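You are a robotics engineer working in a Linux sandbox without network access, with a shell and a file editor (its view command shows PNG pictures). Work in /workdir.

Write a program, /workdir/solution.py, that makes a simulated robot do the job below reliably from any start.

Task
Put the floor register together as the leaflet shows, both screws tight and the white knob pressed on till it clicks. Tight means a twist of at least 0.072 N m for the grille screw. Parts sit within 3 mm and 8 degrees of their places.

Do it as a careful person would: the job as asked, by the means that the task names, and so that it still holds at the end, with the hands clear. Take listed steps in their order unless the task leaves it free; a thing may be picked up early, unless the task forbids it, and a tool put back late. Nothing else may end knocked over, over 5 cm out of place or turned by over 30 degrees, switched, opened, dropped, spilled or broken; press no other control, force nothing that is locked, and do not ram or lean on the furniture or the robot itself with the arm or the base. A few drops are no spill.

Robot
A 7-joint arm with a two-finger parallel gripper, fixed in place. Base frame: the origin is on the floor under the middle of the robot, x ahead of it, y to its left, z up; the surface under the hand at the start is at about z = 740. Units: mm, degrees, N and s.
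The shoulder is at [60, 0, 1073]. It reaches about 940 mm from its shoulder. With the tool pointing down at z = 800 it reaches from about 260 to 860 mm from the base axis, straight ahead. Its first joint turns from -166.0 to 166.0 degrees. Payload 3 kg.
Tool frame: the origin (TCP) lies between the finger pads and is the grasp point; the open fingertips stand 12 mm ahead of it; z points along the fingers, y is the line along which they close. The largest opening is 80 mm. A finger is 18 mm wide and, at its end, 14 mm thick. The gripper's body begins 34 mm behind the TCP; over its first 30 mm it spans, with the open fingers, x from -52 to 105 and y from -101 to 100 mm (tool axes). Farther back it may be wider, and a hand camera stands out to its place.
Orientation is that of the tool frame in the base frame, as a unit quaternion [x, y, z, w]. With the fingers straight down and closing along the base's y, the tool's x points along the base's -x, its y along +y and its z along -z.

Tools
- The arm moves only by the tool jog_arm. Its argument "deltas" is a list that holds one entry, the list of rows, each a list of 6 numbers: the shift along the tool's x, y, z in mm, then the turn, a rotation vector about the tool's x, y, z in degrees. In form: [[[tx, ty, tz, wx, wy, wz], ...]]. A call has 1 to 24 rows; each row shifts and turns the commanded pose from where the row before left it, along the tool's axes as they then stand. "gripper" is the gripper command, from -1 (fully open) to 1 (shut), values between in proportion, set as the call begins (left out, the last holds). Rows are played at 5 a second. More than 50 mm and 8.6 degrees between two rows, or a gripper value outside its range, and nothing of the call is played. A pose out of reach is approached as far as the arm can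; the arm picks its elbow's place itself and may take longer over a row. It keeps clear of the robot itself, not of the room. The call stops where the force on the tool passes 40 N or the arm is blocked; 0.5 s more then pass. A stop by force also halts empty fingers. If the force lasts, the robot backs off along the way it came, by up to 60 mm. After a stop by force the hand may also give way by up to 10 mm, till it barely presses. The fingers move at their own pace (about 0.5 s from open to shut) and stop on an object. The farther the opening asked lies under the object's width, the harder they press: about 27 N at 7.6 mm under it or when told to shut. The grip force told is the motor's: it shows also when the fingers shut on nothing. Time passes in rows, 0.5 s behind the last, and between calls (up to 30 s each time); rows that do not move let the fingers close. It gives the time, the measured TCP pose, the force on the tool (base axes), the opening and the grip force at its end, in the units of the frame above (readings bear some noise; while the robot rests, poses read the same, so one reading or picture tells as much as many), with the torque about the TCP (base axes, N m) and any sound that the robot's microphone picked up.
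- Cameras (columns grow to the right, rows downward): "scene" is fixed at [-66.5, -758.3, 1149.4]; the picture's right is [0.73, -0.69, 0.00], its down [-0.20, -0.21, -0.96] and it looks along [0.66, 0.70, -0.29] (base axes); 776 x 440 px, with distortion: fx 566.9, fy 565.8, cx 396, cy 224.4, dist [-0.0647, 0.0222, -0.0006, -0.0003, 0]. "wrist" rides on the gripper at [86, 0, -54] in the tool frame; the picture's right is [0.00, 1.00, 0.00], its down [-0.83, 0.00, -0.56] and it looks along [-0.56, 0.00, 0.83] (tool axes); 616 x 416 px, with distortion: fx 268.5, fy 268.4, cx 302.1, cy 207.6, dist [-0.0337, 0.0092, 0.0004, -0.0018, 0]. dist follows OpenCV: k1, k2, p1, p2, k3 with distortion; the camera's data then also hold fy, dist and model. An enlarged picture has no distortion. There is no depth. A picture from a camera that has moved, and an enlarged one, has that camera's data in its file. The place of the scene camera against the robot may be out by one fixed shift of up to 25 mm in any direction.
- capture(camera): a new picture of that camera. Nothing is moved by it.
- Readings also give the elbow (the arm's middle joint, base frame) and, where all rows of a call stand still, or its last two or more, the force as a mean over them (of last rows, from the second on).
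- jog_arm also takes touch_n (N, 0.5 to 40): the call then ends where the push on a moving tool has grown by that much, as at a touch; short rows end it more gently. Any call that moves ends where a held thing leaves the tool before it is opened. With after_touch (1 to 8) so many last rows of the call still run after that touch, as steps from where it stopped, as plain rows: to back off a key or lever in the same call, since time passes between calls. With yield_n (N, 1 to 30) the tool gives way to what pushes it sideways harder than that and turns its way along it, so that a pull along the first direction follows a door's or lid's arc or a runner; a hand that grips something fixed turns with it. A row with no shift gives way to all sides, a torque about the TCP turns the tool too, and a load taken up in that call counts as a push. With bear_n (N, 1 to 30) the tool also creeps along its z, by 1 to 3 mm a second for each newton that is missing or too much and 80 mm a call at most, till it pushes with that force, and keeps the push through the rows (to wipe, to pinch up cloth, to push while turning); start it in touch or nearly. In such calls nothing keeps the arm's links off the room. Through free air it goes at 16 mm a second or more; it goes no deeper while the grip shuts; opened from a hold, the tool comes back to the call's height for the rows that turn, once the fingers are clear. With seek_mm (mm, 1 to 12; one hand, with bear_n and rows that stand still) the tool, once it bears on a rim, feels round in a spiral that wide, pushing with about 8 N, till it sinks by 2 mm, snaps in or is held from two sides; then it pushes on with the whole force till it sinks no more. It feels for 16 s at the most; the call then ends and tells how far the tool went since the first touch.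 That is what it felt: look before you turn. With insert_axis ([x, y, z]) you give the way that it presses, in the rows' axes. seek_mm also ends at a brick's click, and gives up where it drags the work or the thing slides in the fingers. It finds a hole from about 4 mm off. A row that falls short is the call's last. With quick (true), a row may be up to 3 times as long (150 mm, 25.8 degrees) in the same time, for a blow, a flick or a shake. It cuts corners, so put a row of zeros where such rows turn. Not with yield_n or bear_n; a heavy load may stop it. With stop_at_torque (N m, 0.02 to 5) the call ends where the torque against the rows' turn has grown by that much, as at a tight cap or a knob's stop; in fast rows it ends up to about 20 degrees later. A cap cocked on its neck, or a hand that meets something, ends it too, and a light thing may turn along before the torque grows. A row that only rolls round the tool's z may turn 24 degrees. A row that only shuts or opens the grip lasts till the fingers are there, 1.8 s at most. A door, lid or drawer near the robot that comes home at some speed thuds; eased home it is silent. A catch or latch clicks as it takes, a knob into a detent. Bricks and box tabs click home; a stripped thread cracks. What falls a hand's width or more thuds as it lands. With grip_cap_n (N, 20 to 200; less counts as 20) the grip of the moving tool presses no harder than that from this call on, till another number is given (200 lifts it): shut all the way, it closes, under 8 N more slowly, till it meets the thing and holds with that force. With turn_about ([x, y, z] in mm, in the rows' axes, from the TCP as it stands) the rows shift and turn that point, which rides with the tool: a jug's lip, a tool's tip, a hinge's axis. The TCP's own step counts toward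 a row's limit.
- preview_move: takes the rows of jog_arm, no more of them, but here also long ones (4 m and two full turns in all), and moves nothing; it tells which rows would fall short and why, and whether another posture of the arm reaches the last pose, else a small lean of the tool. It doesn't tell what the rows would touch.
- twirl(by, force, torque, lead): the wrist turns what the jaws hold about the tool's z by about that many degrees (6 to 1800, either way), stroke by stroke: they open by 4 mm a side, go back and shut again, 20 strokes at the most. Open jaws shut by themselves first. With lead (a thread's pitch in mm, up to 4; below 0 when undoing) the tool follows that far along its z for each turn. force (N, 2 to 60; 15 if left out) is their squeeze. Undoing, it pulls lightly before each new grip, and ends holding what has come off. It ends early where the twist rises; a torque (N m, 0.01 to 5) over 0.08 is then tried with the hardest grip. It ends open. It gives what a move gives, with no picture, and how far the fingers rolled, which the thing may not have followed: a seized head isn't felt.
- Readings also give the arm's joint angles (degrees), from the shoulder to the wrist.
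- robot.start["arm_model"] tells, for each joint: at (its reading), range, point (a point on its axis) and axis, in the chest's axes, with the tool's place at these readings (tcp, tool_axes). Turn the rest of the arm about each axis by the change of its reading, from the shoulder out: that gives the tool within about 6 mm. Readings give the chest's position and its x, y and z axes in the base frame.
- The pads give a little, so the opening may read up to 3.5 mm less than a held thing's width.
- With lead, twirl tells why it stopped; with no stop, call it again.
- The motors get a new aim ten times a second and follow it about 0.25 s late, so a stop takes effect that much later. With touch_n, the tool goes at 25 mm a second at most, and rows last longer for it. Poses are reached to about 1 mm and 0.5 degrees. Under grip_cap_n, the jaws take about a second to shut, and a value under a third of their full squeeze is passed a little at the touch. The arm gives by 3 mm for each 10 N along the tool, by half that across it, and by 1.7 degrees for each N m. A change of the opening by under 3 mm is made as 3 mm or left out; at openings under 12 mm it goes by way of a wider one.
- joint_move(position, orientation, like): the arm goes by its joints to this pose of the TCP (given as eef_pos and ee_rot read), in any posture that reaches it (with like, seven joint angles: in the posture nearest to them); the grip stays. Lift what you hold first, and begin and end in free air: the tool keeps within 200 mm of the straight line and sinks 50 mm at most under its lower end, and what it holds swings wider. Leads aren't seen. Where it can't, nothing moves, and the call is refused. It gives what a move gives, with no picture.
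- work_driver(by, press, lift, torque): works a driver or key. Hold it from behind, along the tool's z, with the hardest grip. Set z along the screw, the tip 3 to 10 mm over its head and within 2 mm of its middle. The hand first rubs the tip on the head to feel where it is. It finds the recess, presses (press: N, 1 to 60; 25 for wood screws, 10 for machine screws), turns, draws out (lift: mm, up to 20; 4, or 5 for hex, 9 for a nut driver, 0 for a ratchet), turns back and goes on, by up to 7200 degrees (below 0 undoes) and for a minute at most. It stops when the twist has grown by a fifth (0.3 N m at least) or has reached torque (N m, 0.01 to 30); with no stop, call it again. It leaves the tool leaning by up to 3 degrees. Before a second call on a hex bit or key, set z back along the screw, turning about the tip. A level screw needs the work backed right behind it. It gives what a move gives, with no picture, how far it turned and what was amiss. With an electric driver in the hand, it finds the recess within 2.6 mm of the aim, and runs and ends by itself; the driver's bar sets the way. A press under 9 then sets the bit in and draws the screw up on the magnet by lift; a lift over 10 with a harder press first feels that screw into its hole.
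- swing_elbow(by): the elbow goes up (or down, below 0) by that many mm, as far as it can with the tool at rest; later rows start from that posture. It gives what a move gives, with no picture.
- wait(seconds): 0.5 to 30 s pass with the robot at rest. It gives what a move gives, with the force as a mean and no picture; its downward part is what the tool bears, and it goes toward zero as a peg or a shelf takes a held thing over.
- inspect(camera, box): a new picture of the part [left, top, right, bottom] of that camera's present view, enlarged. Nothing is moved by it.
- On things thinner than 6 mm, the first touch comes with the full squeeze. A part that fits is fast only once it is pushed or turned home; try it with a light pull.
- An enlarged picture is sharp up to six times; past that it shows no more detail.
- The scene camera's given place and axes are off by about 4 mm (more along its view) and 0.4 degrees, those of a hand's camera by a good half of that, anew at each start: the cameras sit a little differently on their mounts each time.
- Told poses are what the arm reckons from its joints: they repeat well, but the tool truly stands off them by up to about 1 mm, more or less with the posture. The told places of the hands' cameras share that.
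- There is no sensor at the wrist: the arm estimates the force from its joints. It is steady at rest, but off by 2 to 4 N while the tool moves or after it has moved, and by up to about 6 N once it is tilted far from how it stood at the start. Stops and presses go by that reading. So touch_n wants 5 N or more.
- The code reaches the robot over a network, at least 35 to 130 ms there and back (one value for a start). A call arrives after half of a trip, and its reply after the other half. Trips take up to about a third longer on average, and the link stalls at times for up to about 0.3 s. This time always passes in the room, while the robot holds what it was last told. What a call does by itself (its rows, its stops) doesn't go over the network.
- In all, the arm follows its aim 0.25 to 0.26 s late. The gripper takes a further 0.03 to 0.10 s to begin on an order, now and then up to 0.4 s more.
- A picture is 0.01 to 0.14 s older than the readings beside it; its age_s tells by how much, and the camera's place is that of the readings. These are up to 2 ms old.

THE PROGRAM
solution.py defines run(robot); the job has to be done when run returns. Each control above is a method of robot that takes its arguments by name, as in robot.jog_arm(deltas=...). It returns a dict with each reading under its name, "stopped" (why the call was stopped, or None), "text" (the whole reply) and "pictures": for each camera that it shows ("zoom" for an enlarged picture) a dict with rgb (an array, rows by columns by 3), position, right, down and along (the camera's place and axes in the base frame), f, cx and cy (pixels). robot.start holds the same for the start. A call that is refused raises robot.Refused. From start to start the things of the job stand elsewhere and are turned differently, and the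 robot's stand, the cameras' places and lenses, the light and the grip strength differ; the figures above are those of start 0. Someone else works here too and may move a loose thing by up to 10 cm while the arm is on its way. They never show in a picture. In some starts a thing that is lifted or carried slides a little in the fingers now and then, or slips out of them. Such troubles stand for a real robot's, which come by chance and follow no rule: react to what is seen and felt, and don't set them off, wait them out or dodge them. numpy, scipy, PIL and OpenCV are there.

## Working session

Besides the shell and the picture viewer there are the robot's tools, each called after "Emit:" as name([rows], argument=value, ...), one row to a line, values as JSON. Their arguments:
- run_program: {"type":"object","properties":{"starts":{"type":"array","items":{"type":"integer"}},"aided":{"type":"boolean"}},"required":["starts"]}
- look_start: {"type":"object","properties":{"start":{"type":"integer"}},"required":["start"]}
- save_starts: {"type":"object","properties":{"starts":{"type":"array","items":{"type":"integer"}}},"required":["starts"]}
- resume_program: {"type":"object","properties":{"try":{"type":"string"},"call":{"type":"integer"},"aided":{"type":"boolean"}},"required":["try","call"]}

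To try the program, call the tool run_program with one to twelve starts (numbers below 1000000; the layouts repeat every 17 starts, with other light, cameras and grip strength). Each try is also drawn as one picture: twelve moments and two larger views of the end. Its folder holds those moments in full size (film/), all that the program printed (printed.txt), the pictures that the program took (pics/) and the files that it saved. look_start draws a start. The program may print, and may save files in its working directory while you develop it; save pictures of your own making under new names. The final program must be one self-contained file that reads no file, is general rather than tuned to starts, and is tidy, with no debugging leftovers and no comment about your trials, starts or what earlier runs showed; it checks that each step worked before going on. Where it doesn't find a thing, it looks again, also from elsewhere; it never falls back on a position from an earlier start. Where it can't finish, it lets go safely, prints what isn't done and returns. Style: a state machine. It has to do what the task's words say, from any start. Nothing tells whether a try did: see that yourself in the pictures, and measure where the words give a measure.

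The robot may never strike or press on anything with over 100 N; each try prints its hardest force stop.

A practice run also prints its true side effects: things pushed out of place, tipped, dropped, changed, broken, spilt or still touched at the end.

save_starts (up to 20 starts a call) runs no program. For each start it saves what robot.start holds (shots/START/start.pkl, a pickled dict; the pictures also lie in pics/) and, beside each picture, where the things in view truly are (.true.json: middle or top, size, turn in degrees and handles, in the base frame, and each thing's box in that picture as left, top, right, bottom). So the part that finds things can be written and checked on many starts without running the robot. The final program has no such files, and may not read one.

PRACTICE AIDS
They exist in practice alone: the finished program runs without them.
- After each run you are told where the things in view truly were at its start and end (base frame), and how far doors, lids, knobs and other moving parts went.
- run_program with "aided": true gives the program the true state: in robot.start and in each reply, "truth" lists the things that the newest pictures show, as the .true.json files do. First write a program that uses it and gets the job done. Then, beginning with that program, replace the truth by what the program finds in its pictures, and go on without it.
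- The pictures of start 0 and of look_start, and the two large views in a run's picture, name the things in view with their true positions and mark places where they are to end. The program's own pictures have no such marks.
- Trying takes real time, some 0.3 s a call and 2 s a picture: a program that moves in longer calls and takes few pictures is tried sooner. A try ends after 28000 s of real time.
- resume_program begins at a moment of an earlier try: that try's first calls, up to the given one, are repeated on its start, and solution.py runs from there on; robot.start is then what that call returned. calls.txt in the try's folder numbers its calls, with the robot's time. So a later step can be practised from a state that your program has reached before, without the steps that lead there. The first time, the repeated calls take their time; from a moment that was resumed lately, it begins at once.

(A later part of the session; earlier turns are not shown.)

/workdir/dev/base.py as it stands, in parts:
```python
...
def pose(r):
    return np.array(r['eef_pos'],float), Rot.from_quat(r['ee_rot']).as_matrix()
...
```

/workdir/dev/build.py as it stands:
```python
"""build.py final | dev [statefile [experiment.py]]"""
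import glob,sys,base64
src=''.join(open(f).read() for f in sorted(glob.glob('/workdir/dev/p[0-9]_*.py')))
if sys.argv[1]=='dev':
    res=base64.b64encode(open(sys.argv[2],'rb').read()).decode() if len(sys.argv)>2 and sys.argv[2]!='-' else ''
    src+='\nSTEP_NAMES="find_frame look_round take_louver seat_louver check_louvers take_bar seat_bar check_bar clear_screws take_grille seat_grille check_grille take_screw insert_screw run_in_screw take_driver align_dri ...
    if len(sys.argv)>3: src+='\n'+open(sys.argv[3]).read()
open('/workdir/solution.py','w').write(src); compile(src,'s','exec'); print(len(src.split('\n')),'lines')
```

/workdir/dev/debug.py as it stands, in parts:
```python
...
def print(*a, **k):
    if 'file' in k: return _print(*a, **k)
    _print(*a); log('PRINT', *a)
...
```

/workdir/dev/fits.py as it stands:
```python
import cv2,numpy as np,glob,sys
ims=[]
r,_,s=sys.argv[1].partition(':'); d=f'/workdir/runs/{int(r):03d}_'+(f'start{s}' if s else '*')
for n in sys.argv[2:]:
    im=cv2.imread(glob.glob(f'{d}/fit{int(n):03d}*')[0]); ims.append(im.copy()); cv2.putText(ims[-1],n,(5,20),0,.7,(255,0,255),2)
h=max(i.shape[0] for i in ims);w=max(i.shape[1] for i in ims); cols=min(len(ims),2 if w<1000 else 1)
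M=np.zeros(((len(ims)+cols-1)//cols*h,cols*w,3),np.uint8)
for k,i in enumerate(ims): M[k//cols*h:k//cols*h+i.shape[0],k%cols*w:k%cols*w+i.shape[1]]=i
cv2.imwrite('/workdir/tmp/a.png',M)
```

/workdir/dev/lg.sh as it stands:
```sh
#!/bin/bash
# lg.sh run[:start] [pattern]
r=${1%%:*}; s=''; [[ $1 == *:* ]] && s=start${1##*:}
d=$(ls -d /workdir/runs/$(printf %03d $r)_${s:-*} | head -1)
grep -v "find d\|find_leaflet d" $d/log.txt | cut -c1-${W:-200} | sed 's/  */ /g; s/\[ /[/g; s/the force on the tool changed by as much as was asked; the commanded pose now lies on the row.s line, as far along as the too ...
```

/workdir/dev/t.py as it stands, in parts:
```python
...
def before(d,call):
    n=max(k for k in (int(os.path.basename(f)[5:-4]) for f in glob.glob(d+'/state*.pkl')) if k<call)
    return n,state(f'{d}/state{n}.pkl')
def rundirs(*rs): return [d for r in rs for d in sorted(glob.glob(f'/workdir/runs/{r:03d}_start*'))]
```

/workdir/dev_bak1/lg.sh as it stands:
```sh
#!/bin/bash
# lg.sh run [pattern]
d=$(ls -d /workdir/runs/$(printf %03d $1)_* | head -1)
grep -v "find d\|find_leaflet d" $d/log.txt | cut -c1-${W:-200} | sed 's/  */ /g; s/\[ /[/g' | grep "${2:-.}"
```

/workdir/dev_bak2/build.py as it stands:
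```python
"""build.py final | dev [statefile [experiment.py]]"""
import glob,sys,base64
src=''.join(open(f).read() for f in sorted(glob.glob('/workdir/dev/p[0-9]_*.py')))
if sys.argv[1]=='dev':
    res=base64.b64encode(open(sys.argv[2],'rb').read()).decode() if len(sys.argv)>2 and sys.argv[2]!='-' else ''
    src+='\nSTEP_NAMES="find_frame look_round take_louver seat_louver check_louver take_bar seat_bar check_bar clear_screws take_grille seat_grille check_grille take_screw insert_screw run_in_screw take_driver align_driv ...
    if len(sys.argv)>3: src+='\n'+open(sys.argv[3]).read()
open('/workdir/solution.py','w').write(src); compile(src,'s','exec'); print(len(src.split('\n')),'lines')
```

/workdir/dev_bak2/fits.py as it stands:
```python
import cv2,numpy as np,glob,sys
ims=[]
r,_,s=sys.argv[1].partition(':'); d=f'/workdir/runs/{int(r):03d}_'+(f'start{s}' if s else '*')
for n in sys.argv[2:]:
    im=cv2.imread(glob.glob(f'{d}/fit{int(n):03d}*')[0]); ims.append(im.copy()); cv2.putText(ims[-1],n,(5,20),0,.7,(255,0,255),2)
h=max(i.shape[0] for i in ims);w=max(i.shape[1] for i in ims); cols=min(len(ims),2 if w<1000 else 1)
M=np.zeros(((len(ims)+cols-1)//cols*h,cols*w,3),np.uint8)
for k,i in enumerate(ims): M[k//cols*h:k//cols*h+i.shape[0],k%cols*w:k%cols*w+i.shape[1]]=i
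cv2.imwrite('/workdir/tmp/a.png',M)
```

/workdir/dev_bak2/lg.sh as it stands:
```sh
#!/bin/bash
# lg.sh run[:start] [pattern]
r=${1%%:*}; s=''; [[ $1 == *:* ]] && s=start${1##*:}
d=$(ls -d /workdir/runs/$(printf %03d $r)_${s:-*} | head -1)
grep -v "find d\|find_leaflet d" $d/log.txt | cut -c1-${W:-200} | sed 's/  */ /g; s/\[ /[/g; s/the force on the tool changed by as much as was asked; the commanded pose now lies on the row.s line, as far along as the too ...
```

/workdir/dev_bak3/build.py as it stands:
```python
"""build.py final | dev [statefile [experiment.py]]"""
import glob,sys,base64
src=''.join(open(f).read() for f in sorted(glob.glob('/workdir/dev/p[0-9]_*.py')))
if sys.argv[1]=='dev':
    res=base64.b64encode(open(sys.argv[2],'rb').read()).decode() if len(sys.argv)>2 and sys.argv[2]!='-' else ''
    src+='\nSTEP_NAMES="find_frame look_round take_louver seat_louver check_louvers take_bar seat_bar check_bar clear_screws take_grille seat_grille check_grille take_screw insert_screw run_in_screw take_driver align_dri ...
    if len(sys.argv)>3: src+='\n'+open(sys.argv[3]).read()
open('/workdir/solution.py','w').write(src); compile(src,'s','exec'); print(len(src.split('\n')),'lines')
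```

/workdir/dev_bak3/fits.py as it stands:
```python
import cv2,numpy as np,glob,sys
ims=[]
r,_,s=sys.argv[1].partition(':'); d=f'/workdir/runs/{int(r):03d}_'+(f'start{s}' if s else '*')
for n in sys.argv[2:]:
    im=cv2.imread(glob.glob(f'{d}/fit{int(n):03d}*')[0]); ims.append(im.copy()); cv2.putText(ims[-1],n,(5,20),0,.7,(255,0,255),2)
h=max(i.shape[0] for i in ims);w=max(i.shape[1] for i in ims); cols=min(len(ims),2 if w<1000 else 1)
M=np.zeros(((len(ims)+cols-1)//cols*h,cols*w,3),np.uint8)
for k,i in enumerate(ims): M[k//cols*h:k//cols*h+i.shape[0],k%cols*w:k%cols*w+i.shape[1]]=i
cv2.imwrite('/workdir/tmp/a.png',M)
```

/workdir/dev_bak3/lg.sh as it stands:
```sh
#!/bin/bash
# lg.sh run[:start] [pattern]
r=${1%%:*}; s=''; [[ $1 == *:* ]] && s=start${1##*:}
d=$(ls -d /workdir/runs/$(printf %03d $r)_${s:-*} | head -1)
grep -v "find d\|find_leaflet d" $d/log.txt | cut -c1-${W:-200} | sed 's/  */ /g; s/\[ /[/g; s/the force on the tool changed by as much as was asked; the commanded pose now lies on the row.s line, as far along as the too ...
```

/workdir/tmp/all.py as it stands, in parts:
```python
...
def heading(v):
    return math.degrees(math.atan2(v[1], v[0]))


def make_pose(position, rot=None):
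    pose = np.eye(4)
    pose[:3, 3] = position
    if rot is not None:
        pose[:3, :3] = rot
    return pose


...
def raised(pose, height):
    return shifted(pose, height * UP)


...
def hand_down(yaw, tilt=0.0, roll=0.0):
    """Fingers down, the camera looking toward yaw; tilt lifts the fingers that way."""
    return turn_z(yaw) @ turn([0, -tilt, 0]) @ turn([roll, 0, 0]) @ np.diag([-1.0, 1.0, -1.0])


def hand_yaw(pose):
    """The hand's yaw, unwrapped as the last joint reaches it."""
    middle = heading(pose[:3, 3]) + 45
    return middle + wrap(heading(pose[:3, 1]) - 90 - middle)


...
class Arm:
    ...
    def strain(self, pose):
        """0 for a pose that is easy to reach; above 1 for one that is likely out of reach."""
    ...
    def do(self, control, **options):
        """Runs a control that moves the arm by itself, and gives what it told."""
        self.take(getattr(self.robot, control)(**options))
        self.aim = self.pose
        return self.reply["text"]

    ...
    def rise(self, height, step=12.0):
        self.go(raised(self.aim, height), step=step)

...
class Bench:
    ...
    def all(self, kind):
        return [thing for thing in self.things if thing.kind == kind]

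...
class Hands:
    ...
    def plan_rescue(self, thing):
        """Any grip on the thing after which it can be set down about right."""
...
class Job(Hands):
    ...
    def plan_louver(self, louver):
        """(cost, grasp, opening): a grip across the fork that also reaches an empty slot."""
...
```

View /workdir/tmp/a.png

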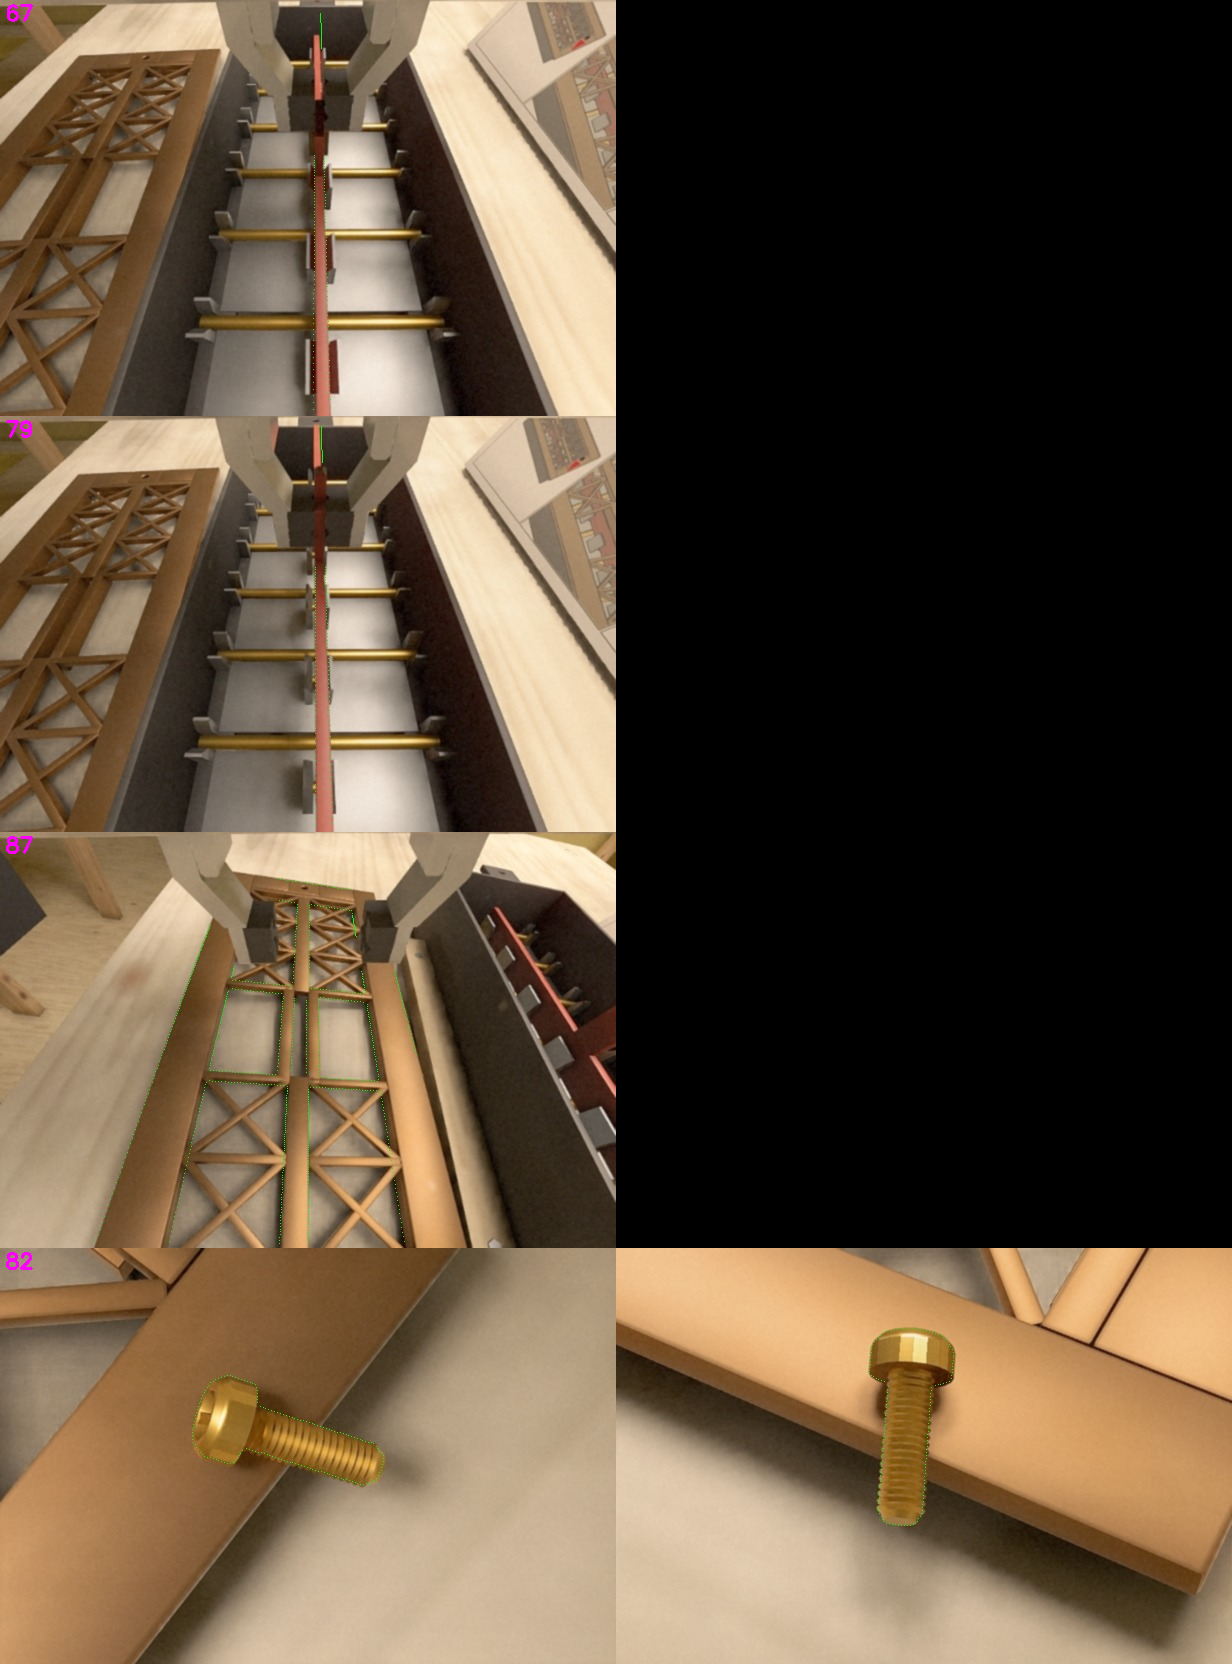

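View /workdir/runs/046_start152/film.png

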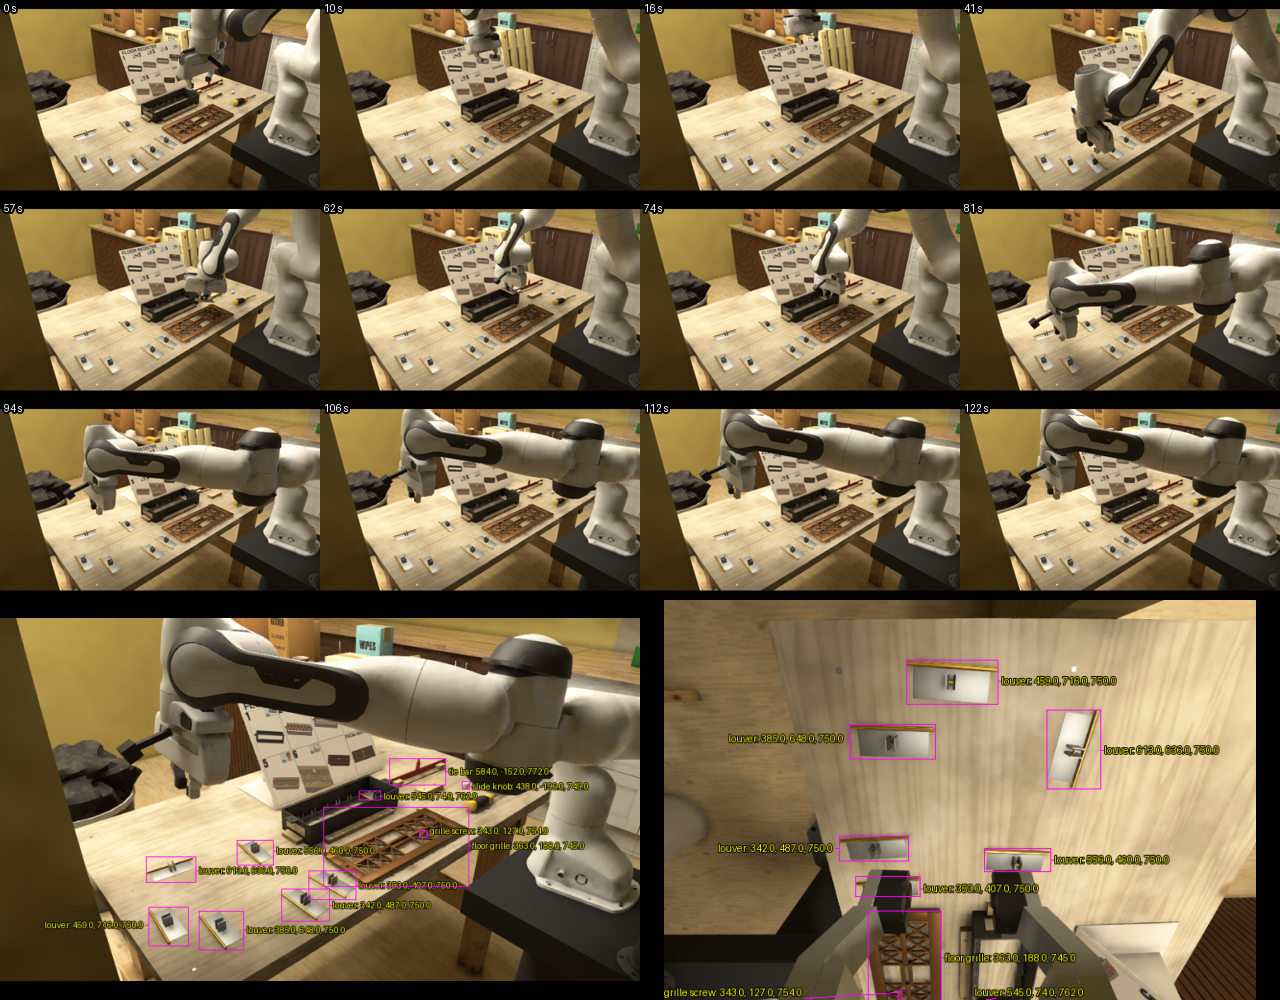

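```bash
cd /workdir; cat > tmp/x.py <<'E'
exec(open('/workdir/dev/t.py').read())
d=rundirs(46)[4]; n,job=before(d,42)
for l in job.bench.all('louver'):
    p=job.plan_louver(l); print(l.place, None if p is None else (round(p[0],1), round(job.arm.strain(p[1]),2), round(job.arm.strain(raised(p[1],65)),2),round(hand_yaw(p[1])-heading(p[1][:3,3])), p[1][:3,2]))
    r=job.plan_rescue(l); print('      rescue',None if r is None else (round(r[0],1), round(job.arm.strain(r[1]),2), r[1][:3,2], r[4]))
E
python3 tmp/x.py; cat > dev/x1.py <<'E'
def experiment(job):
    arm=job.arm
    def st(n): print(n, arm.pose[:3,3], arm.pose[:3,2], round(hand_yaw(arm.pose)), np.array(arm.reply['joint angles']).round(), arm.reply['elbow'], arm.reply['stopped'], arm.reply['text'][:0])
    st('start'); print(job.robot.start['arm_model']['range']); print(job.robot.start['text'][:600])
    print(arm.do('swing_elbow', by=400)[:300]); st('swing')
    try: arm.rise(100)
    except Trouble as e: print(e)
    st('rise')
    print(arm.do('swing_elbow', by=400)[:200]); st('swing')
    p=make_pose([450,300,1000],hand_down(30))
    print(arm.do('joint_move', position=p[:3,3].tolist(), orientation=Rotation.from_matrix(p[:3,:3]).as_quat().tolist(), like=[35,0,0,120,0,60,0])[:300]); st('jm')
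E
python3 dev/build.py dev runs/046_start152/state44.pkl dev/x1.py
```

```text
[614.45 635.68 740.  ] None
      rescue (np.float64(11.4), np.float64(0.97), array([ 0.74, -0.09, -0.67]), Grip(point=(0, 0, 14), across=(0, 1, 0), width=12, cost=0.0))
[386.13 648.7  740.  ] (0.0, 0, 0, 28, array([ 0.,  0., -1.]))
      rescue (np.float64(2.6), 0, array([ 0.,  0., -1.]), Grip(point=(0, 0, 14), across=(0, 1, 0), width=12, cost=0.0))
[342.82 487.93 740.  ] (0.0, 0, 0, 38, array([ 0.,  0., -1.]))
      rescue (np.float64(1.9), 0, array([ 0.,  0., -1.]), Grip(point=(0, 0, 14), across=(0, 1, 0), width=12, cost=0.0))
[557.14 460.   740.  ] (2.5, 0, 0, 47, array([-0.01, -0.17, -0.98]))
      rescue (np.float64(3.1), 0, array([-0.02, -0.24, -0.97]), Grip(point=(0, 0, 14), across=(0, 1, 0), width=12, cost=0.0))
[354.14 407.02 740.  ] (0.0, 0, 0, 47, array([ 0.,  0., -1.]))
      rescue (np.float64(2.3), 0, array([ 0.,  0., -1.]), Grip(point=(0, 0, 14), across=(0, 1, 0), width=12, cost=0.0))
[459.84 715.8  740.  ] (np.float64(10.5), np.float64(1.04), 0.97, 208, array([ 0.01,  0.17, -0.98]))
      rescue (np.float64(7.4), np.float64(0.76), array([ 0.02,  0.24, -0.97]), Grip(point=(0, 0, 14), across=(0, 1, 0), width=12, cost=0.0))
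2480 lines
```

Emit:
resume_program(try="046_start152", call=42)

```text
start 152: the program ran to its end; ended at 89 s after 4 calls; force stops 0; side effects: none; picture: runs/047_start152/film.png
truly, at the start (base frame, mm): louver middle [353.0, 407.0, 750.0], turned -84.0 degrees; louver middle [342.0, 487.0, 750.0], turned -87.0 degrees; louver middle [330.0, 578.0, 750.0], turned 87.0 degrees; louver middle [385.0, 648.0, 750.0], turned -93.0 degrees; louver middle [556.0, 460.0, 750.0], turned -93.0 degrees; louver middle [613.0, 636.0, 750.0], turned 173.0 degrees; louver middle [459.0, 716.0, 750.0], turned -94.0 degrees; tie bar middle [584.0, -152.0, 772.0], turned -91.0 degrees; floor grille middle [363.0, 188.0, 745.0], turned -91.0 degrees; grille screw middle [436.0, 19.0, 743.0], turned -15.0 degrees; grille screw middle [343.0, 127.0, 754.0], turned 96.0 degrees; slide knob middle [438.0, -196.0, 749.0], turned -5.0 degrees; register frame middle [545.0, 200.0, 768.0], turned -90.0 degrees
truly, at the end (base frame, mm): louver middle [353.0, 407.0, 750.0], turned -84.0 degrees; louver middle [342.0, 487.0, 750.0], turned -87.0 degrees; louver middle [545.0, 74.0, 762.0], turned -90.0 degrees; louver middle [385.0, 648.0, 750.0], turned -93.0 degrees; louver middle [556.0, 460.0, 750.0], turned -93.0 degrees; louver middle [613.0, 636.0, 750.0], turned 173.0 degrees; louver middle [459.0, 716.0, 750.0], turned -94.0 degrees; tie bar middle [584.0, -152.0, 772.0], turned -91.0 degrees; floor grille middle [363.0, 188.0, 745.0], turned -91.0 degrees; grille screw middle [343.0, 127.0, 754.0], turned 96.0 degrees; slide knob middle [438.0, -196.0, 749.0], turned -5.0 degrees; register frame middle [545.0, 200.0, 768.0], turned -90.0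 degrees; leaflet middle [781.0, 102.0, 873.0], turned -89.0 degrees
start [471.2 635.  823.5] [ 0.01  0.15 -0.99] 266 [100.  85. -78.  74.  90.  75. 119.] [85.0, 326.1, 1080.9] None 
[[-164.0, 164.0], [-99.0, 99.0], [-164.0, 164.0], [6.0, 174.0], [-164.0, 164.0], [-33.0, 179.0], [-209.0, 119.0]]
time_s: 81.4
eef_pos: [471.2, 635.0, 823.5]
ee_rot: [0.731, 0.679, 0.055, -0.051]
ft_force: [-1.1, -0.1, 0.2]
torque: [-0.13, -0.22, -0.18]
grip_width: 32.4
finger_force: 0.1
joint angles: [99.8, 85.4, -77.8, 74.5, 89.9, 75.2, 119.0]
elbow: [85.0, 326.1, 1080.9]
out of reach, approached as far as the arm can: row 17 (row 17: joint 7 at its end (1 is at the shoulder); short by 9.0 mm and 0.0 degrees)
joints allow a turn about the tool's z of: [0.0, -320.0]
chest position: [-0.0, -0.1, 1073.1]
chest axes: [[1.0, 0.0, 0.0], [0.0, 1.0, 0.0], [0.0, 0.0, 1.0]]
time_s: 82.4
eef_pos: [471.3, 635.3, 824.0]
ee_rot: [0.731, 0.679, 0.055, -0.051]
ft_force: [-0.4, -1.7, -0.5]
torque: [0.1, -0.09, -0.02]
grip_width: 32.4
finger_force: 0.0
joint angles: [98.9, 81.8, -73.4, 74.6, 85.0, 72.0, 119.1]
elbow: [89.0, 325.1, 1095.2]
out of reach, approached as far as the
swing [471.3 635.3 824. ] [ 0.01  0.15 -0.99] 266 [ 99.  82. -73.  75.  85.  72. 119.] [89.0, 325.1, 1095.2] None 
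the arm did not reach its pose
rise [469.9 635.8 868.2] [ 0.01  0.15 -0.99] 266 [101.  84. -83.  76.  90.  80. 119.] [79.9, 325.0, 1092.9] None 
time_s: 85.7
eef_pos: [469.7, 635.9, 868.2]
ee_rot: [0.728, 0.682, 0.055, -0.051]
ft_force: [-1.1, -1.2, 0.3]
torque: [0.07, -0.25, 0.01]
grip_width: 32.4
finger_force: 0.0
joint angles: [101.1, 84.4,
swing [469.7 635.9 868.2] [ 0.01  0.15 -0.99] 266 [101.  84. -83.  76.  90.  80. 119.] [79.9, 325.0, 1092.9] None 
time_s: 89.2
eef_pos: [449.9, 300.4, 999.8]
ee_rot: [-0.259, 0.966, 0.0, 0.0]
ft_force: [-0.8, -0.3, -1.5]
torque: [-0.08, -0.24, -0.07]
grip_width: 32.4
finger_force: 0.1
joint angles: [40.5, -4.2, -2.9, 134.8, -0.3, 49.4, 7.8]
elbow: [107.1, 35.0, 1393.9]
chest position: [-0.0, -0.1, 1073.1]
chest
jm [449.9 300.4 999.8] [ 0.  0. -1.] 30 [ 40.  -4.  -3. 135.  -0.  49.   8.] [107.1, 35.0, 1393.9] None 
calls 48 pics 0 sim 89s real 3s cpu 0s
```

```bash
cd /workdir; W=230 dev/lg.sh 46:157 | awk '/STEP clear_screws/{p=1} p' | grep -v "settle\|PRINT\|BAR_BACK\|locate \[" | head -64 | cut -c1-200
```

```text
[239 408s] STEP clear_screws
[250 424s] fit#74 SCREW locate_screw[0.91, 0.91, 0.89, 0.89] d [1.8 -0.17 4.94 0. 39.12 1.35] score 0.91 n 322 at [588.95 -165.19 744.68] 151.3
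[256 433s] fit#75 SCREW locate_screw[0.99, 0.98, 0.76, 0.76] d [-0.13 0.09 -1.01 -0. -18.21 0.69] score 0.99 n 287 at [685.69 24.89 743.57] 30.7
[259 440s] feel [-0. -0. -31.] False h 28.5 aim [-0.6 -0.13 1.46] F [0.0, -0.1, -0.3]
[262 445s] jog_arm {'touch_n': 6} -> stopped in row 11: touch [580.5 -162.8 754.1] F [-1.6 -0.8 1
[262 445s] feel [-0. -0. -16.5] True h 14.1 aim [0. 0. 0.] F [-1.6, -0.8, 1.0]
[263 447s] grip 0 -> 19.0 28.0
[265 451s] jog_arm {} -> stopped in row 11: the held thing left the tool; the commanded pose is now the measured one [481.6 -306.9 786.1] F [0.2 -4.5 0. ] w 0.0 
[265 451s] TROUBLE clear_screws the arm stopped: stopped in row 11: the held thing left the tool; the commanded pose is now the measured one
[267 455s] STEP find_stray
[276 469s] fit#76 SCREW locate_screw[0.99, 0.99, 0.99, 0.98] d [0.07 0.75 0.95 -0. -0.02 -4.99] score 0.99 n 298 at [461.37 -278.98 743.17] 39.9
[276 469s] SEARCH screw [365.33 -109.9 36.63] -> (array([329.23, -132.83, 3.17]), 'x', array([-0.63, 0.76, -0.16]), 'z', array([-0.11, 0.11, 0.99])) []
[276 469s] STEP check_bar
[279 474s] STEP clear_screws
[282 481s] feel [-0. -0. -31.] False h 28.6 aim [0.27 0.77 1.31] F [-0.8, -0.9, 0.2]
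[285 486s] jog_arm {'touch_n': 6} -> stopped in row 11: touch [690.1 28.2 754.9] F [-2.1 -1.4 1.5]
[285 486s] feel [-0. -0. -16.5] True h 14.9 aim [0. 0. 0.] F [-2.1, -1.4, 1.5]
[287 489s] feel [5. 0.06 -0. ] False h 16.4 aim [-0.83 0.75 -0.38] F [-1.0, -2.0, 0.8]
[288 490s] feel [-0. -0. -2.5] False h 14.9 aim [-0.69 0.26 0.79] F [-2.6, -1.5, 4.1]
[289 492s] grip 0 -> 7.7 27.6
[292 500s] jog_arm {'touch_n': 8} -> stopped in row 6: touch [652. 262.2 768.4] F [-0.2 -2.9 1.7] 
[292 500s] feel [-0. -0. -17.] True h 28.4 aim [0. 0. 0.] F [-0.2, -2.9, 1.7]
[293 501s] grip 19.7 -> 19.7 0.0
[295 504s] STEP find_stray
[304 519s] fit#78 SCREW locate_screw[0.99, 0.99, 0.99, 0.99] d [-0.06 0.32 0.41 -0. -0.88 -2.4 ] score 0.99 n 311 at [676.46 262.6 743.47] -122.4
[304 519s] SEARCH screw [-219.62 54.43 16.57] -> (array([-212.33, 82.29, 3.47]), 'x', array([0.84, -0.53, -0.14]), 'z', array([0.12, -0.07, 0.99])) []
[304 519s] STEP check_bar
[307 524s] STEP clear_screws
[307 524s] STEP take_grille
[310 528s] fit#80 GRILLE_RIM refit d [-0.08 -0.01 -0.37 0. 0. 0.13] score 1.00 n 365 at [415.29 12.9 739.63] 84.5
[313 535s] fit#81 GRILLE refit d [-0.4 -0.73 -0.55 0. 0. -0.07] score 0.77 n 891 at [415.98 12.43 739.08] 84.4
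[315 539s] feel [-0. -0. -57.55] False h 14.9 aim [-0.61 0.36 -3.18] F [-0.2, -1.8, -0.2]
[318 543s] grip 0 -> 21.9 27.9
[319 545s] jog_arm {} -> stopped in row 7: the held thing left the tool; the commanded pose is now the measured one [415.9 12.7 774.2] F [0.2 -0.3 -1.1] w 0.0 
[319 545s] TROUBLE take_grille the arm stopped: stopped in row 7: the held thing left the tool; the commanded pose is now the measured one
[321 549s] STEP find_stray
[339 577s] fit#82 GRILLE_RIM fit_long[0.84, 0.84, 0.84, 0.84, 0.84] d [-9.02 -12.2 -19.6 -19.74 -0.47 -0.84] score 0.84 n 1020 at [415.6 12.27 739.65] 84.5
[339 577s] SEARCH grille [38.07 -178.49 18.88] -> (array([37.98, -178.59, -0.35]), 'x', array([-1. , 0.1, 0. ]), 'z', array([0., 0., 1.])) []
[339 577s] STEP check_bar
[342 583s] STEP clear_screws
[342 583s] STEP take_grille
[345 587s] fit#84 GRILLE_RIM refit d [-0.11 -0.09 -0.28 0. 0. 0.04] score 1.00 n 365 at [415.67 12.16 739.72] 84.5
[348 593s] fit#85 GRILLE refit d [-0.12 -0.63 -0.36 0. 0. -0. ] score 0.77 n 893 at [416.29 11.98 739.36] 84.5
[350 598s] feel [-0. -0. -57.36] False h 18.4 aim [0.51 0.86 0.05] F [-1.4, -0.3, 2.9]
[353 602s] grip 0 -> 21.9 27.8
[354 604s] STEP seat_grille
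[358 610s] fit#86 ? check_hold[0.46, 0.46, 0.42, 0.37] d [-0.45 -0.25 -0.13 0.56 0.22 -0.07] score 0.46 n 624 at [595.62 49.79 817.43] 89.8
[358 610s] held grille [0.83 -0.25 16.97] x [-57.3 -0.07 0.32] y [-0.07 57.3 -0.56]
[360 615s] feel [-0. -0. -14.] False h 66.3 aim [0.41 1.05 3.32] F [-2.3, -1.8, 4.5]
[361 616s] grip 34 -> 33.9 0.1
[363 620s] STEP check_grille
[366 626s] fit#87 GRILLE_RIM check_grille d [-0.92 -0.24 -0.19 0. 0. -0.14] score 0.99 n 400 at [593.94 51.18 789.81] -90.1
[366 626s] STEP take_screw
[372 636s] TROUBLE take_screw the screw is not where it was
[374 640s] STEP find_stray
[383 654s] fit#88 SCREW locate_screw[0.53, 0.52, 0.46, 0.39] d [-4.38 -0.78 -0.79 0. -4.86 3.64] score 0.53 n 214 at [672.12 260.37 743.16] -144.4
[383 654s] SEARCH screw [-212.33 82.29 3.47] -> (array([-210.1 , 77.94, 3.16]), 'x', array([0.38, -0.53, 0.76]), 'z', array([-0.38, 0.66, 0.64])) []
[383 654s] STEP check_grille
[386 659s] fit#89 GRILLE_RIM check_grille d [-0.61 -0.33 -0.44 0. 0. -0.13] score 0.99 n 400 at [593.85 50.87 789.56] -90.1
[386 659s] STEP take_screw
[392 670s] TROUBLE take_screw the screw is not where it was
[394 674s] STEP find_stray
[427 724s] fit#90 SCREW locate_screw[0.52, 0.5, 0.46, 0.42] d [-1.43 -0.43 1.27 -0. 4.25 1.56] score 0.52 n 326 at [556.56 154.09 815.3 ] 1.6
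[427 724s] SEARCH screw [-210.1 77.94 3.16] -> (array([-103.83, -37.62, 75.3 ]), 'x', array([-0.03, 0.97, -0.23]), 'z', array([-0. , 0.23, 0.97])) []
```

```bash
cd /workdir; W=230 dev/lg.sh 46:148 | grep -v "settle\|PRINT\|BAR_BACK\|locate \[\|FRAME refit\|held louver" | awk '/TROUBLE/&&!p{p=1; for(i=n-16;i<n;i++) print a[i]} {a[n++]=$0} p' | head -70 | cut -c1-200
```

```text
[92 156s] feel [-0. -0. -62.] False h 21.1 aim [-0.98 0.78 0.1 ] F [-2.7, 1.1, -0.4]
[94 158s] grip 0 -> 11.7 25.3
[95 160s] STEP seat_louver
[100 170s] fit#43 ? check_hold[0.95, 0.95, 0.67, 0.66] d [0.03 0.04 0.02 0.09 -0. 0.05] score 0.95 n 104 at [545.81 90.58 802.42] -90.1
[102 173s] jog_arm {'touch_n': 10} -> stopped in row 6: touch [547.4 90.4 810.4] F [-1.9 0.6 0.8]
[102 173s] feel [-0. -0. -41.] True h 70.4 aim [0. 0. 0.] F [-1.9, 0.6, 0.8]
[105 175s] fit#45 ? check_hold[0.94, 0.68, 0.68, 0.02] d [-0.96 0.07 2.26 0.9 -0. 0.03] score 0.94 n 104 at [545.03 91.88 804.66] -90.2
[108 179s] jog_arm {'touch_n': 10} -> stopped in row 5: touch [546.9 89.3 809.8] F [0.5 0.4 4.3] w 
[108 179s] feel [-0. -0. -41.] True h 69.8 aim [0. 0. 0.] F [0.5, 0.4, 4.3]
[111 181s] fit#47 ? check_hold[0.93, 0.93, 0.7, 0.03] d [-0.09 0.12 0.61 0.06 0. 0. ] score 0.93 n 83 at [545.15 91.37 802.48] -90.2
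[117 189s] jog_arm {'touch_n': 10} -> stopped in row 5: touch [547.3 89. 810. ] F [-0.7 0. 2.2]
[117 189s] feel [-0. -0. -41.] True h 70.0 aim [0. 0. 0.] F [-0.7, 0.0, 2.2]
[120 191s] fit#49 ? check_hold[0.9, 0.9, 0.7, 0.04] d [0.06 -0.13 0.37 -0.06 -0. 0.05] score 0.90 n 84 at [544.45 90.96 802.65] -90.3
[126 200s] feel [-0. -0. -41.] False h 34.0 aim [0.41 -1.93 -0.14] F [-1.7, 2.0, 0.4]
[127 202s] jog_arm {'touch_n': 8.0} -> stopped in row 6: touch [544.8 90.1 769.8] F [-2.1 2.7 1.8
[127 202s] feel [-0. -0. -9.] True h 29.8 aim [0. 0. 0.] F [-2.1, 2.7, 1.8]
[127 202s] TROUBLE seat_louver the louver does not go down into its notches
[129 205s] STEP seat_louver
[133 209s] fit#51 ? check_hold[0.98, 0.98, 0.98, 0.69] d [-0.07 0.04 -0.18 -0.24 0. 0.01] score 0.98 n 83 at [546.19 91.17 802.98] -90.2
[135 212s] jog_arm {'touch_n': 10} -> stopped in row 4: touch [546.7 88.5 810.4] F [-0.5 2. -0.9]
[135 212s] feel [-0. -0. -41.] True h 70.4 aim [0. 0. 0.] F [-0.5, 2.0, -0.9]
[138 214s] fit#53 ? check_hold[0.95, 0.94, 0.7, 0.69] d [-0.15 0.12 0.02 0.17 -0. -0. ] score 0.95 n 83 at [546. 91.22 802.7 ] -90.0
[141 218s] jog_arm {'touch_n': 10} -> stopped in row 4: touch [546.8 89.6 810.4] F [-1.3 0.2 0.2]
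[141 218s] feel [-0. -0. -41.] True h 70.4 aim [0. 0. 0.] F [-1.3, 0.2, 0.2]
[144 221s] fit#55 ? check_hold[0.96, 0.96, 0.7, 0.3] d [0.18 0.06 0.06 -0.02 0. 0.01] score 0.96 n 83 at [545.18 90.96 802.56] -90.0
[147 224s] jog_arm {'touch_n': 10} -> stopped in row 4: touch [546.8 89.7 810.6] F [0. 0.9 2.8] w 
[147 224s] feel [-0. -0. -41.] True h 70.6 aim [0. 0. 0.] F [0.0, 0.9, 2.8]
[150 227s] fit#57 ? check_hold[0.95, 0.95, 0.71, 0.27] d [-0.04 -0.05 0.15 -0.08 0. 0.03] score 0.95 n 83 at [545.55 90.72 803.01] -90.0
[153 231s] jog_arm {'touch_n': 10} -> stopped in row 5: touch [547.3 89.8 809.6] F [-0.7 0.4 1.9]
[153 231s] feel [-0. -0. -41.] True h 69.6 aim [0. 0. 0.] F [-0.7, 0.4, 1.9]
[153 231s] TROUBLE seat_louver the louver does not go down into its notches
[158 242s] feel [-0. -0. -17.] False h 19.8 aim [-0.3 -0.51 -3.11] F [-0.4, 0.5, 0.5]
[159 244s] jog_arm {'touch_n': 6} -> stopped in row 5: touch [620.4 475.5 758.5] F [-0.2 0.5 1.5] 
[159 244s] feel [-0. -0. -16.] True h 18.5 aim [0. 0. 0.] F [-0.2, 0.5, 1.5]
[160 245s] grip 23.7 -> 23.8 0.0
[162 248s] STEP find_stray
[181 277s] fit#59 LOUVER fit_long[0.29, 0.28, 0.24, 0.23, 0.23] d [-1.18 -0.53 1.14 0.25 1.16 -0.05] score 0.34 n 482 at [625.23 628.83 818.99] 26.4
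[190 294s] TROUBLE find_stray no free way for the hand
[192 298s] STEP find_stray
[211 330s] fit#60 LOUVER fit_long[0.24, 0.24, 0.23, 0.23, 0.22] d [-1.69 -0.85 1.1 -0.27 0.98 -0.3 ] score 0.29 n 532 at [622.96 632.71 815.85] 42.4
[220 347s] TROUBLE find_stray no free way for the hand
[222 351s] STEP find_stray
[241 383s] fit#61 LOUVER fit_long[0.26, 0.25, 0.24, 0.23, 0.22] d [0.97 1.27 0.72 -0.88 1.09 -0.94] score 0.31 n 454 at [618.54 636.6 824.76] 58.9
[259 413s] fit#62 LOUVER fit_long[0.26, 0.24, 0.23, 0.22, 0.22] d [-2.56 -1.35 1.82 -1.89 1.43 -1.47] score 0.31 n 463 at [621.7 634.61 818.17] 51.4
[278 448s] TROUBLE find_stray no free way for the hand
[280 452s] STEP find_stray
[299 483s] fit#63 LOUVER fit_long[0.27, 0.26, 0.25, 0.24, 0.24] d [0.05 0.23 1.08 -0.06 1.3 -0.09] score 0.32 n 482 at [625.13 629.04 830.14] 28.7
[308 501s] TROUBLE find_stray no free way for the hand
[310 505s] STEP find_stray
[329 536s] fit#64 LOUVER fit_long[0.28, 0.27, 0.25, 0.25, 0.25] d [0.13 0.54 1.4 -0.51 1.71 -0.41] score 0.33 n 416 at [619.51 636.58 833.86] 58.3
[347 567s] fit#65 LOUVER fit_long[0.24, 0.22, 0.21, 0.2, 0.2] d [-2.81 -1.55 1.32 0.79 0.98 1.08] score 0.29 n 530 at [624.41 630.06 819.71] 35.9
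[366 601s] TROUBLE find_stray no free way for the hand
[368 605s] STEP find_stray
[387 636s] fit#66 LOUVER fit_long[0.28, 0.26, 0.25, 0.23, 0.22] d [-2.27 0.59 -0.61 0.07 -1.15 -0.4 ] score 0.33 n 432 at [623.77 631.28 818.15] 18.8
[396 653s] fit#67 LOUVER fit_long[0.27, 0.25, 0.24, 0.23, 0.23] d [-1.01 1.11 1.32 -0.14 1.4 -0.62] score 0.32 n 504 at [624.14 630.69 821.8 ] 28.6
[405 670s] fit#68 LOUVER fit_long[0.22, 0.2, 0.18, 0.17, 0.16] d [-0.57 1.36 1.43 1.94 1.49 -1.16] score 0.24 n 425 at [561.06 611.64 852.71] -83.6
[424 704s] fit#69 LOUVER fit_long[0.27, 0.27, 0.25, 0.25, 0.23] d [-0.77 0.38 1.11 -0.11 1.08 0.13] score 0.32 n 494 at [623.64 630.36 815.77] 30.2
[433 722s] TROUBLE find_stray no free way for the hand
[435 726s] STEP find_stray
[454 758s] fit#70 LOUVER fit_long[0.27, 0.25, 0.25, 0.25, 0.24] d [-0.89 2.16 1.31 0.06 1.38 0.12] score 0.32 n 498 at [623.73 630.87 815.8 ] 28.6
[463 775s] fit#71 LOUVER fit_long[0.23, 0.23, 0.22, 0.22, 0.2] d [-1.5 0.65 -0.57 -0.38 -0.92 1.22] score 0.28 n 479 at [624.29 629.35 816.81] 14.5
[472 792s] fit#72 LOUVER fit_long[0.26, 0.25, 0.24, 0.23, 0.22] d [-0.07 0.37 1.13 -0.51 1.33 -0.9 ] score 0.31 n 508 at [623.46 629. 821.91] 28.7
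[491 827s] TROUBLE find_stray no free way for the hand
[493 832s] STEP find_stray
[512 863s] fit#73 LOUVER fit_long[0.26, 0.23, 0.23, 0.23, 0.22] d [-1.37 0.13 1.19 0.04 1.13 0.21] score 0.31 n 522 at [624.17 630.23 819.44] 34.1
[521 880s] fit#74 LOUVER fit_long[0.29, 0.27, 0.27, 0.27, 0.27] d [0.29 1.81 0.78 -0.14 1.07 -0.1 ] score 0.34 n 487 at [622.5 634.3 816.45] 43.8
[549 929s] TROUBLE find_stray no free way for the hand
[551 933s] STEP find_stray
[570 965s] fit#75 LOUVER fit_long[0.26, 0.24, 0.23, 0.22, 0.22] d [0.17 0.64 1. 0.47 1.21 0.68] score 0.31 n 513 at [624.53 629.77 820.26] 28.8
[579 982s] fit#76 LOUVER fit_long[0.26, 0.25, 0.23, 0.23, 0.22] d [-0.46 1.05 1.11 0.35 1.21 0.49] score 0.31 n 506 at [624.32 630.81 821.97] 28.8
```

```bash
cd /workdir; W=230 dev/lg.sh 46:148 | awk '/^\[95 /{p=1} p' | head -24 | cut -c1-190; python3 dev/fits.py 46:148 43 44 59 >/dev/null; cp tmp/a.png tmp/b.png;  python3 dev/fits.py 46:157 88 90
```

```text
[95 160s] STEP seat_louver
[100 170s] fit#43 ? check_hold[0.95, 0.95, 0.67, 0.66] d [0.03 0.04 0.02 0.09 -0. 0.05] score 0.95 n 104 at [545.81 90.58 802.42] -90.1
[100 170s] held louver [-0.81 -0.04 18.18] x [57.3 -0.05 -0.1 ] y [-0.05 -57.3 -0.09]
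[100 170s] fit#44 FRAME refit_frame d [0. 0.54 -2.18 0. 0.13 -0.1 ] score 0.70 n 86 at [546.29 49.22 737.82] -90.2
[101 171s] settle 1 miss [0.02 0.36 -0.58 0.23 -0.1 0.11] aim [0.02 0.36 -0.58] j [47. 23. -33. 136. 29. 27. -100.]
[102 173s] jog_arm {'touch_n': 10} -> stopped in row 6: touch [547.4 90.4 810.4] F [-1.9 0.6 0.8]
[102 173s] feel [-0. -0. -41.] True h 70.4 aim [0. 0. 0.] F [-1.9, 0.6, 0.8]
[105 175s] fit#45 ? check_hold[0.94, 0.68, 0.68, 0.02] d [-0.96 0.07 2.26 0.9 -0. 0.03] score 0.94 n 104 at [545.03 91.88 804.66] -90.2
[105 175s] held louver [-1.77 -0.1 15.93] x [57.3 -0.07 -0.1 ] y [-0.08 -57.29 -0.99]
[105 175s] fit#46 FRAME refit_frame d [0. 0.25 -2.17 0. 0.14 -0.08] score 0.64 n 85 at [546. 49.22 737.83] -90.2
[107 177s] settle 2 miss [0.18 -0.22 0.17 0.22 0.3 0.12] aim [-0.45 -1.01 -0.57] j [46. 23. -32. 136. 28. 28. -100.]
[108 179s] jog_arm {'touch_n': 10} -> stopped in row 5: touch [546.9 89.3 809.8] F [0.5 0.4 4.3] w 
[108 179s] feel [-0. -0. -41.] True h 69.8 aim [0. 0. 0.] F [0.5, 0.4, 4.3]
[111 181s] fit#47 ? check_hold[0.93, 0.93, 0.7, 0.03] d [-0.09 0.12 0.61 0.06 0. 0. ] score 0.93 n 83 at [545.15 91.37 802.48] -90.2
[111 181s] held louver [-1.86 -0.21 15.31] x [57.3 -0.08 -0.1 ] y [-0.08 -57.29 -1.05]
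[111 181s] fit#48 FRAME refit_frame d [0. 0.47 -2.21 0. 0.17 -0.07] score 0.63 n 89 at [546.22 49.22 737.79] -90.2
[116 187s] settle 5 miss [-0.23 0.28 -0. -0.24 0.22 -0.04] aim [0.33 -0.29 -1.15] j [45. 23. -31. 136. 28. 27. -100.]
[117 189s] jog_arm {'touch_n': 10} -> stopped in row 5: touch [547.3 89. 810. ] F [-0.7 0. 2.2]
[117 189s] feel [-0. -0. -41.] True h 70.0 aim [0. 0. 0.] F [-0.7, 0.0, 2.2]
[120 191s] fit#49 ? check_hold[0.9, 0.9, 0.7, 0.04] d [0.06 -0.13 0.37 -0.06 -0. 0.05] score 0.90 n 84 at [544.45 90.96 802.65] -90.3
[120 191s] held louver [-1.8 -0.08 14.94] x [57.3 -0.13 -0.1 ] y [-0.13 -57.29 -0.99]
[120 191s] fit#50 FRAME refit_frame d [0. 0.42 -1.88 0. 0.16 -0.07] score 0.64 n 88 at [546.17 49.22 738.12] -90.2
[125 197s] settle 5 miss [-0.1 -0.7 0.54 0.31 -0.27 -0.09] aim [0.22 -0.71 -0.62] j [45. 23. -31. 136. 27. 28. -98.]
[126 200s] feel [-0. -0. -41.] False h 34.0 aim [0.41 -1.93 -0.14] F [-1.7, 2.0, 0.4]
```

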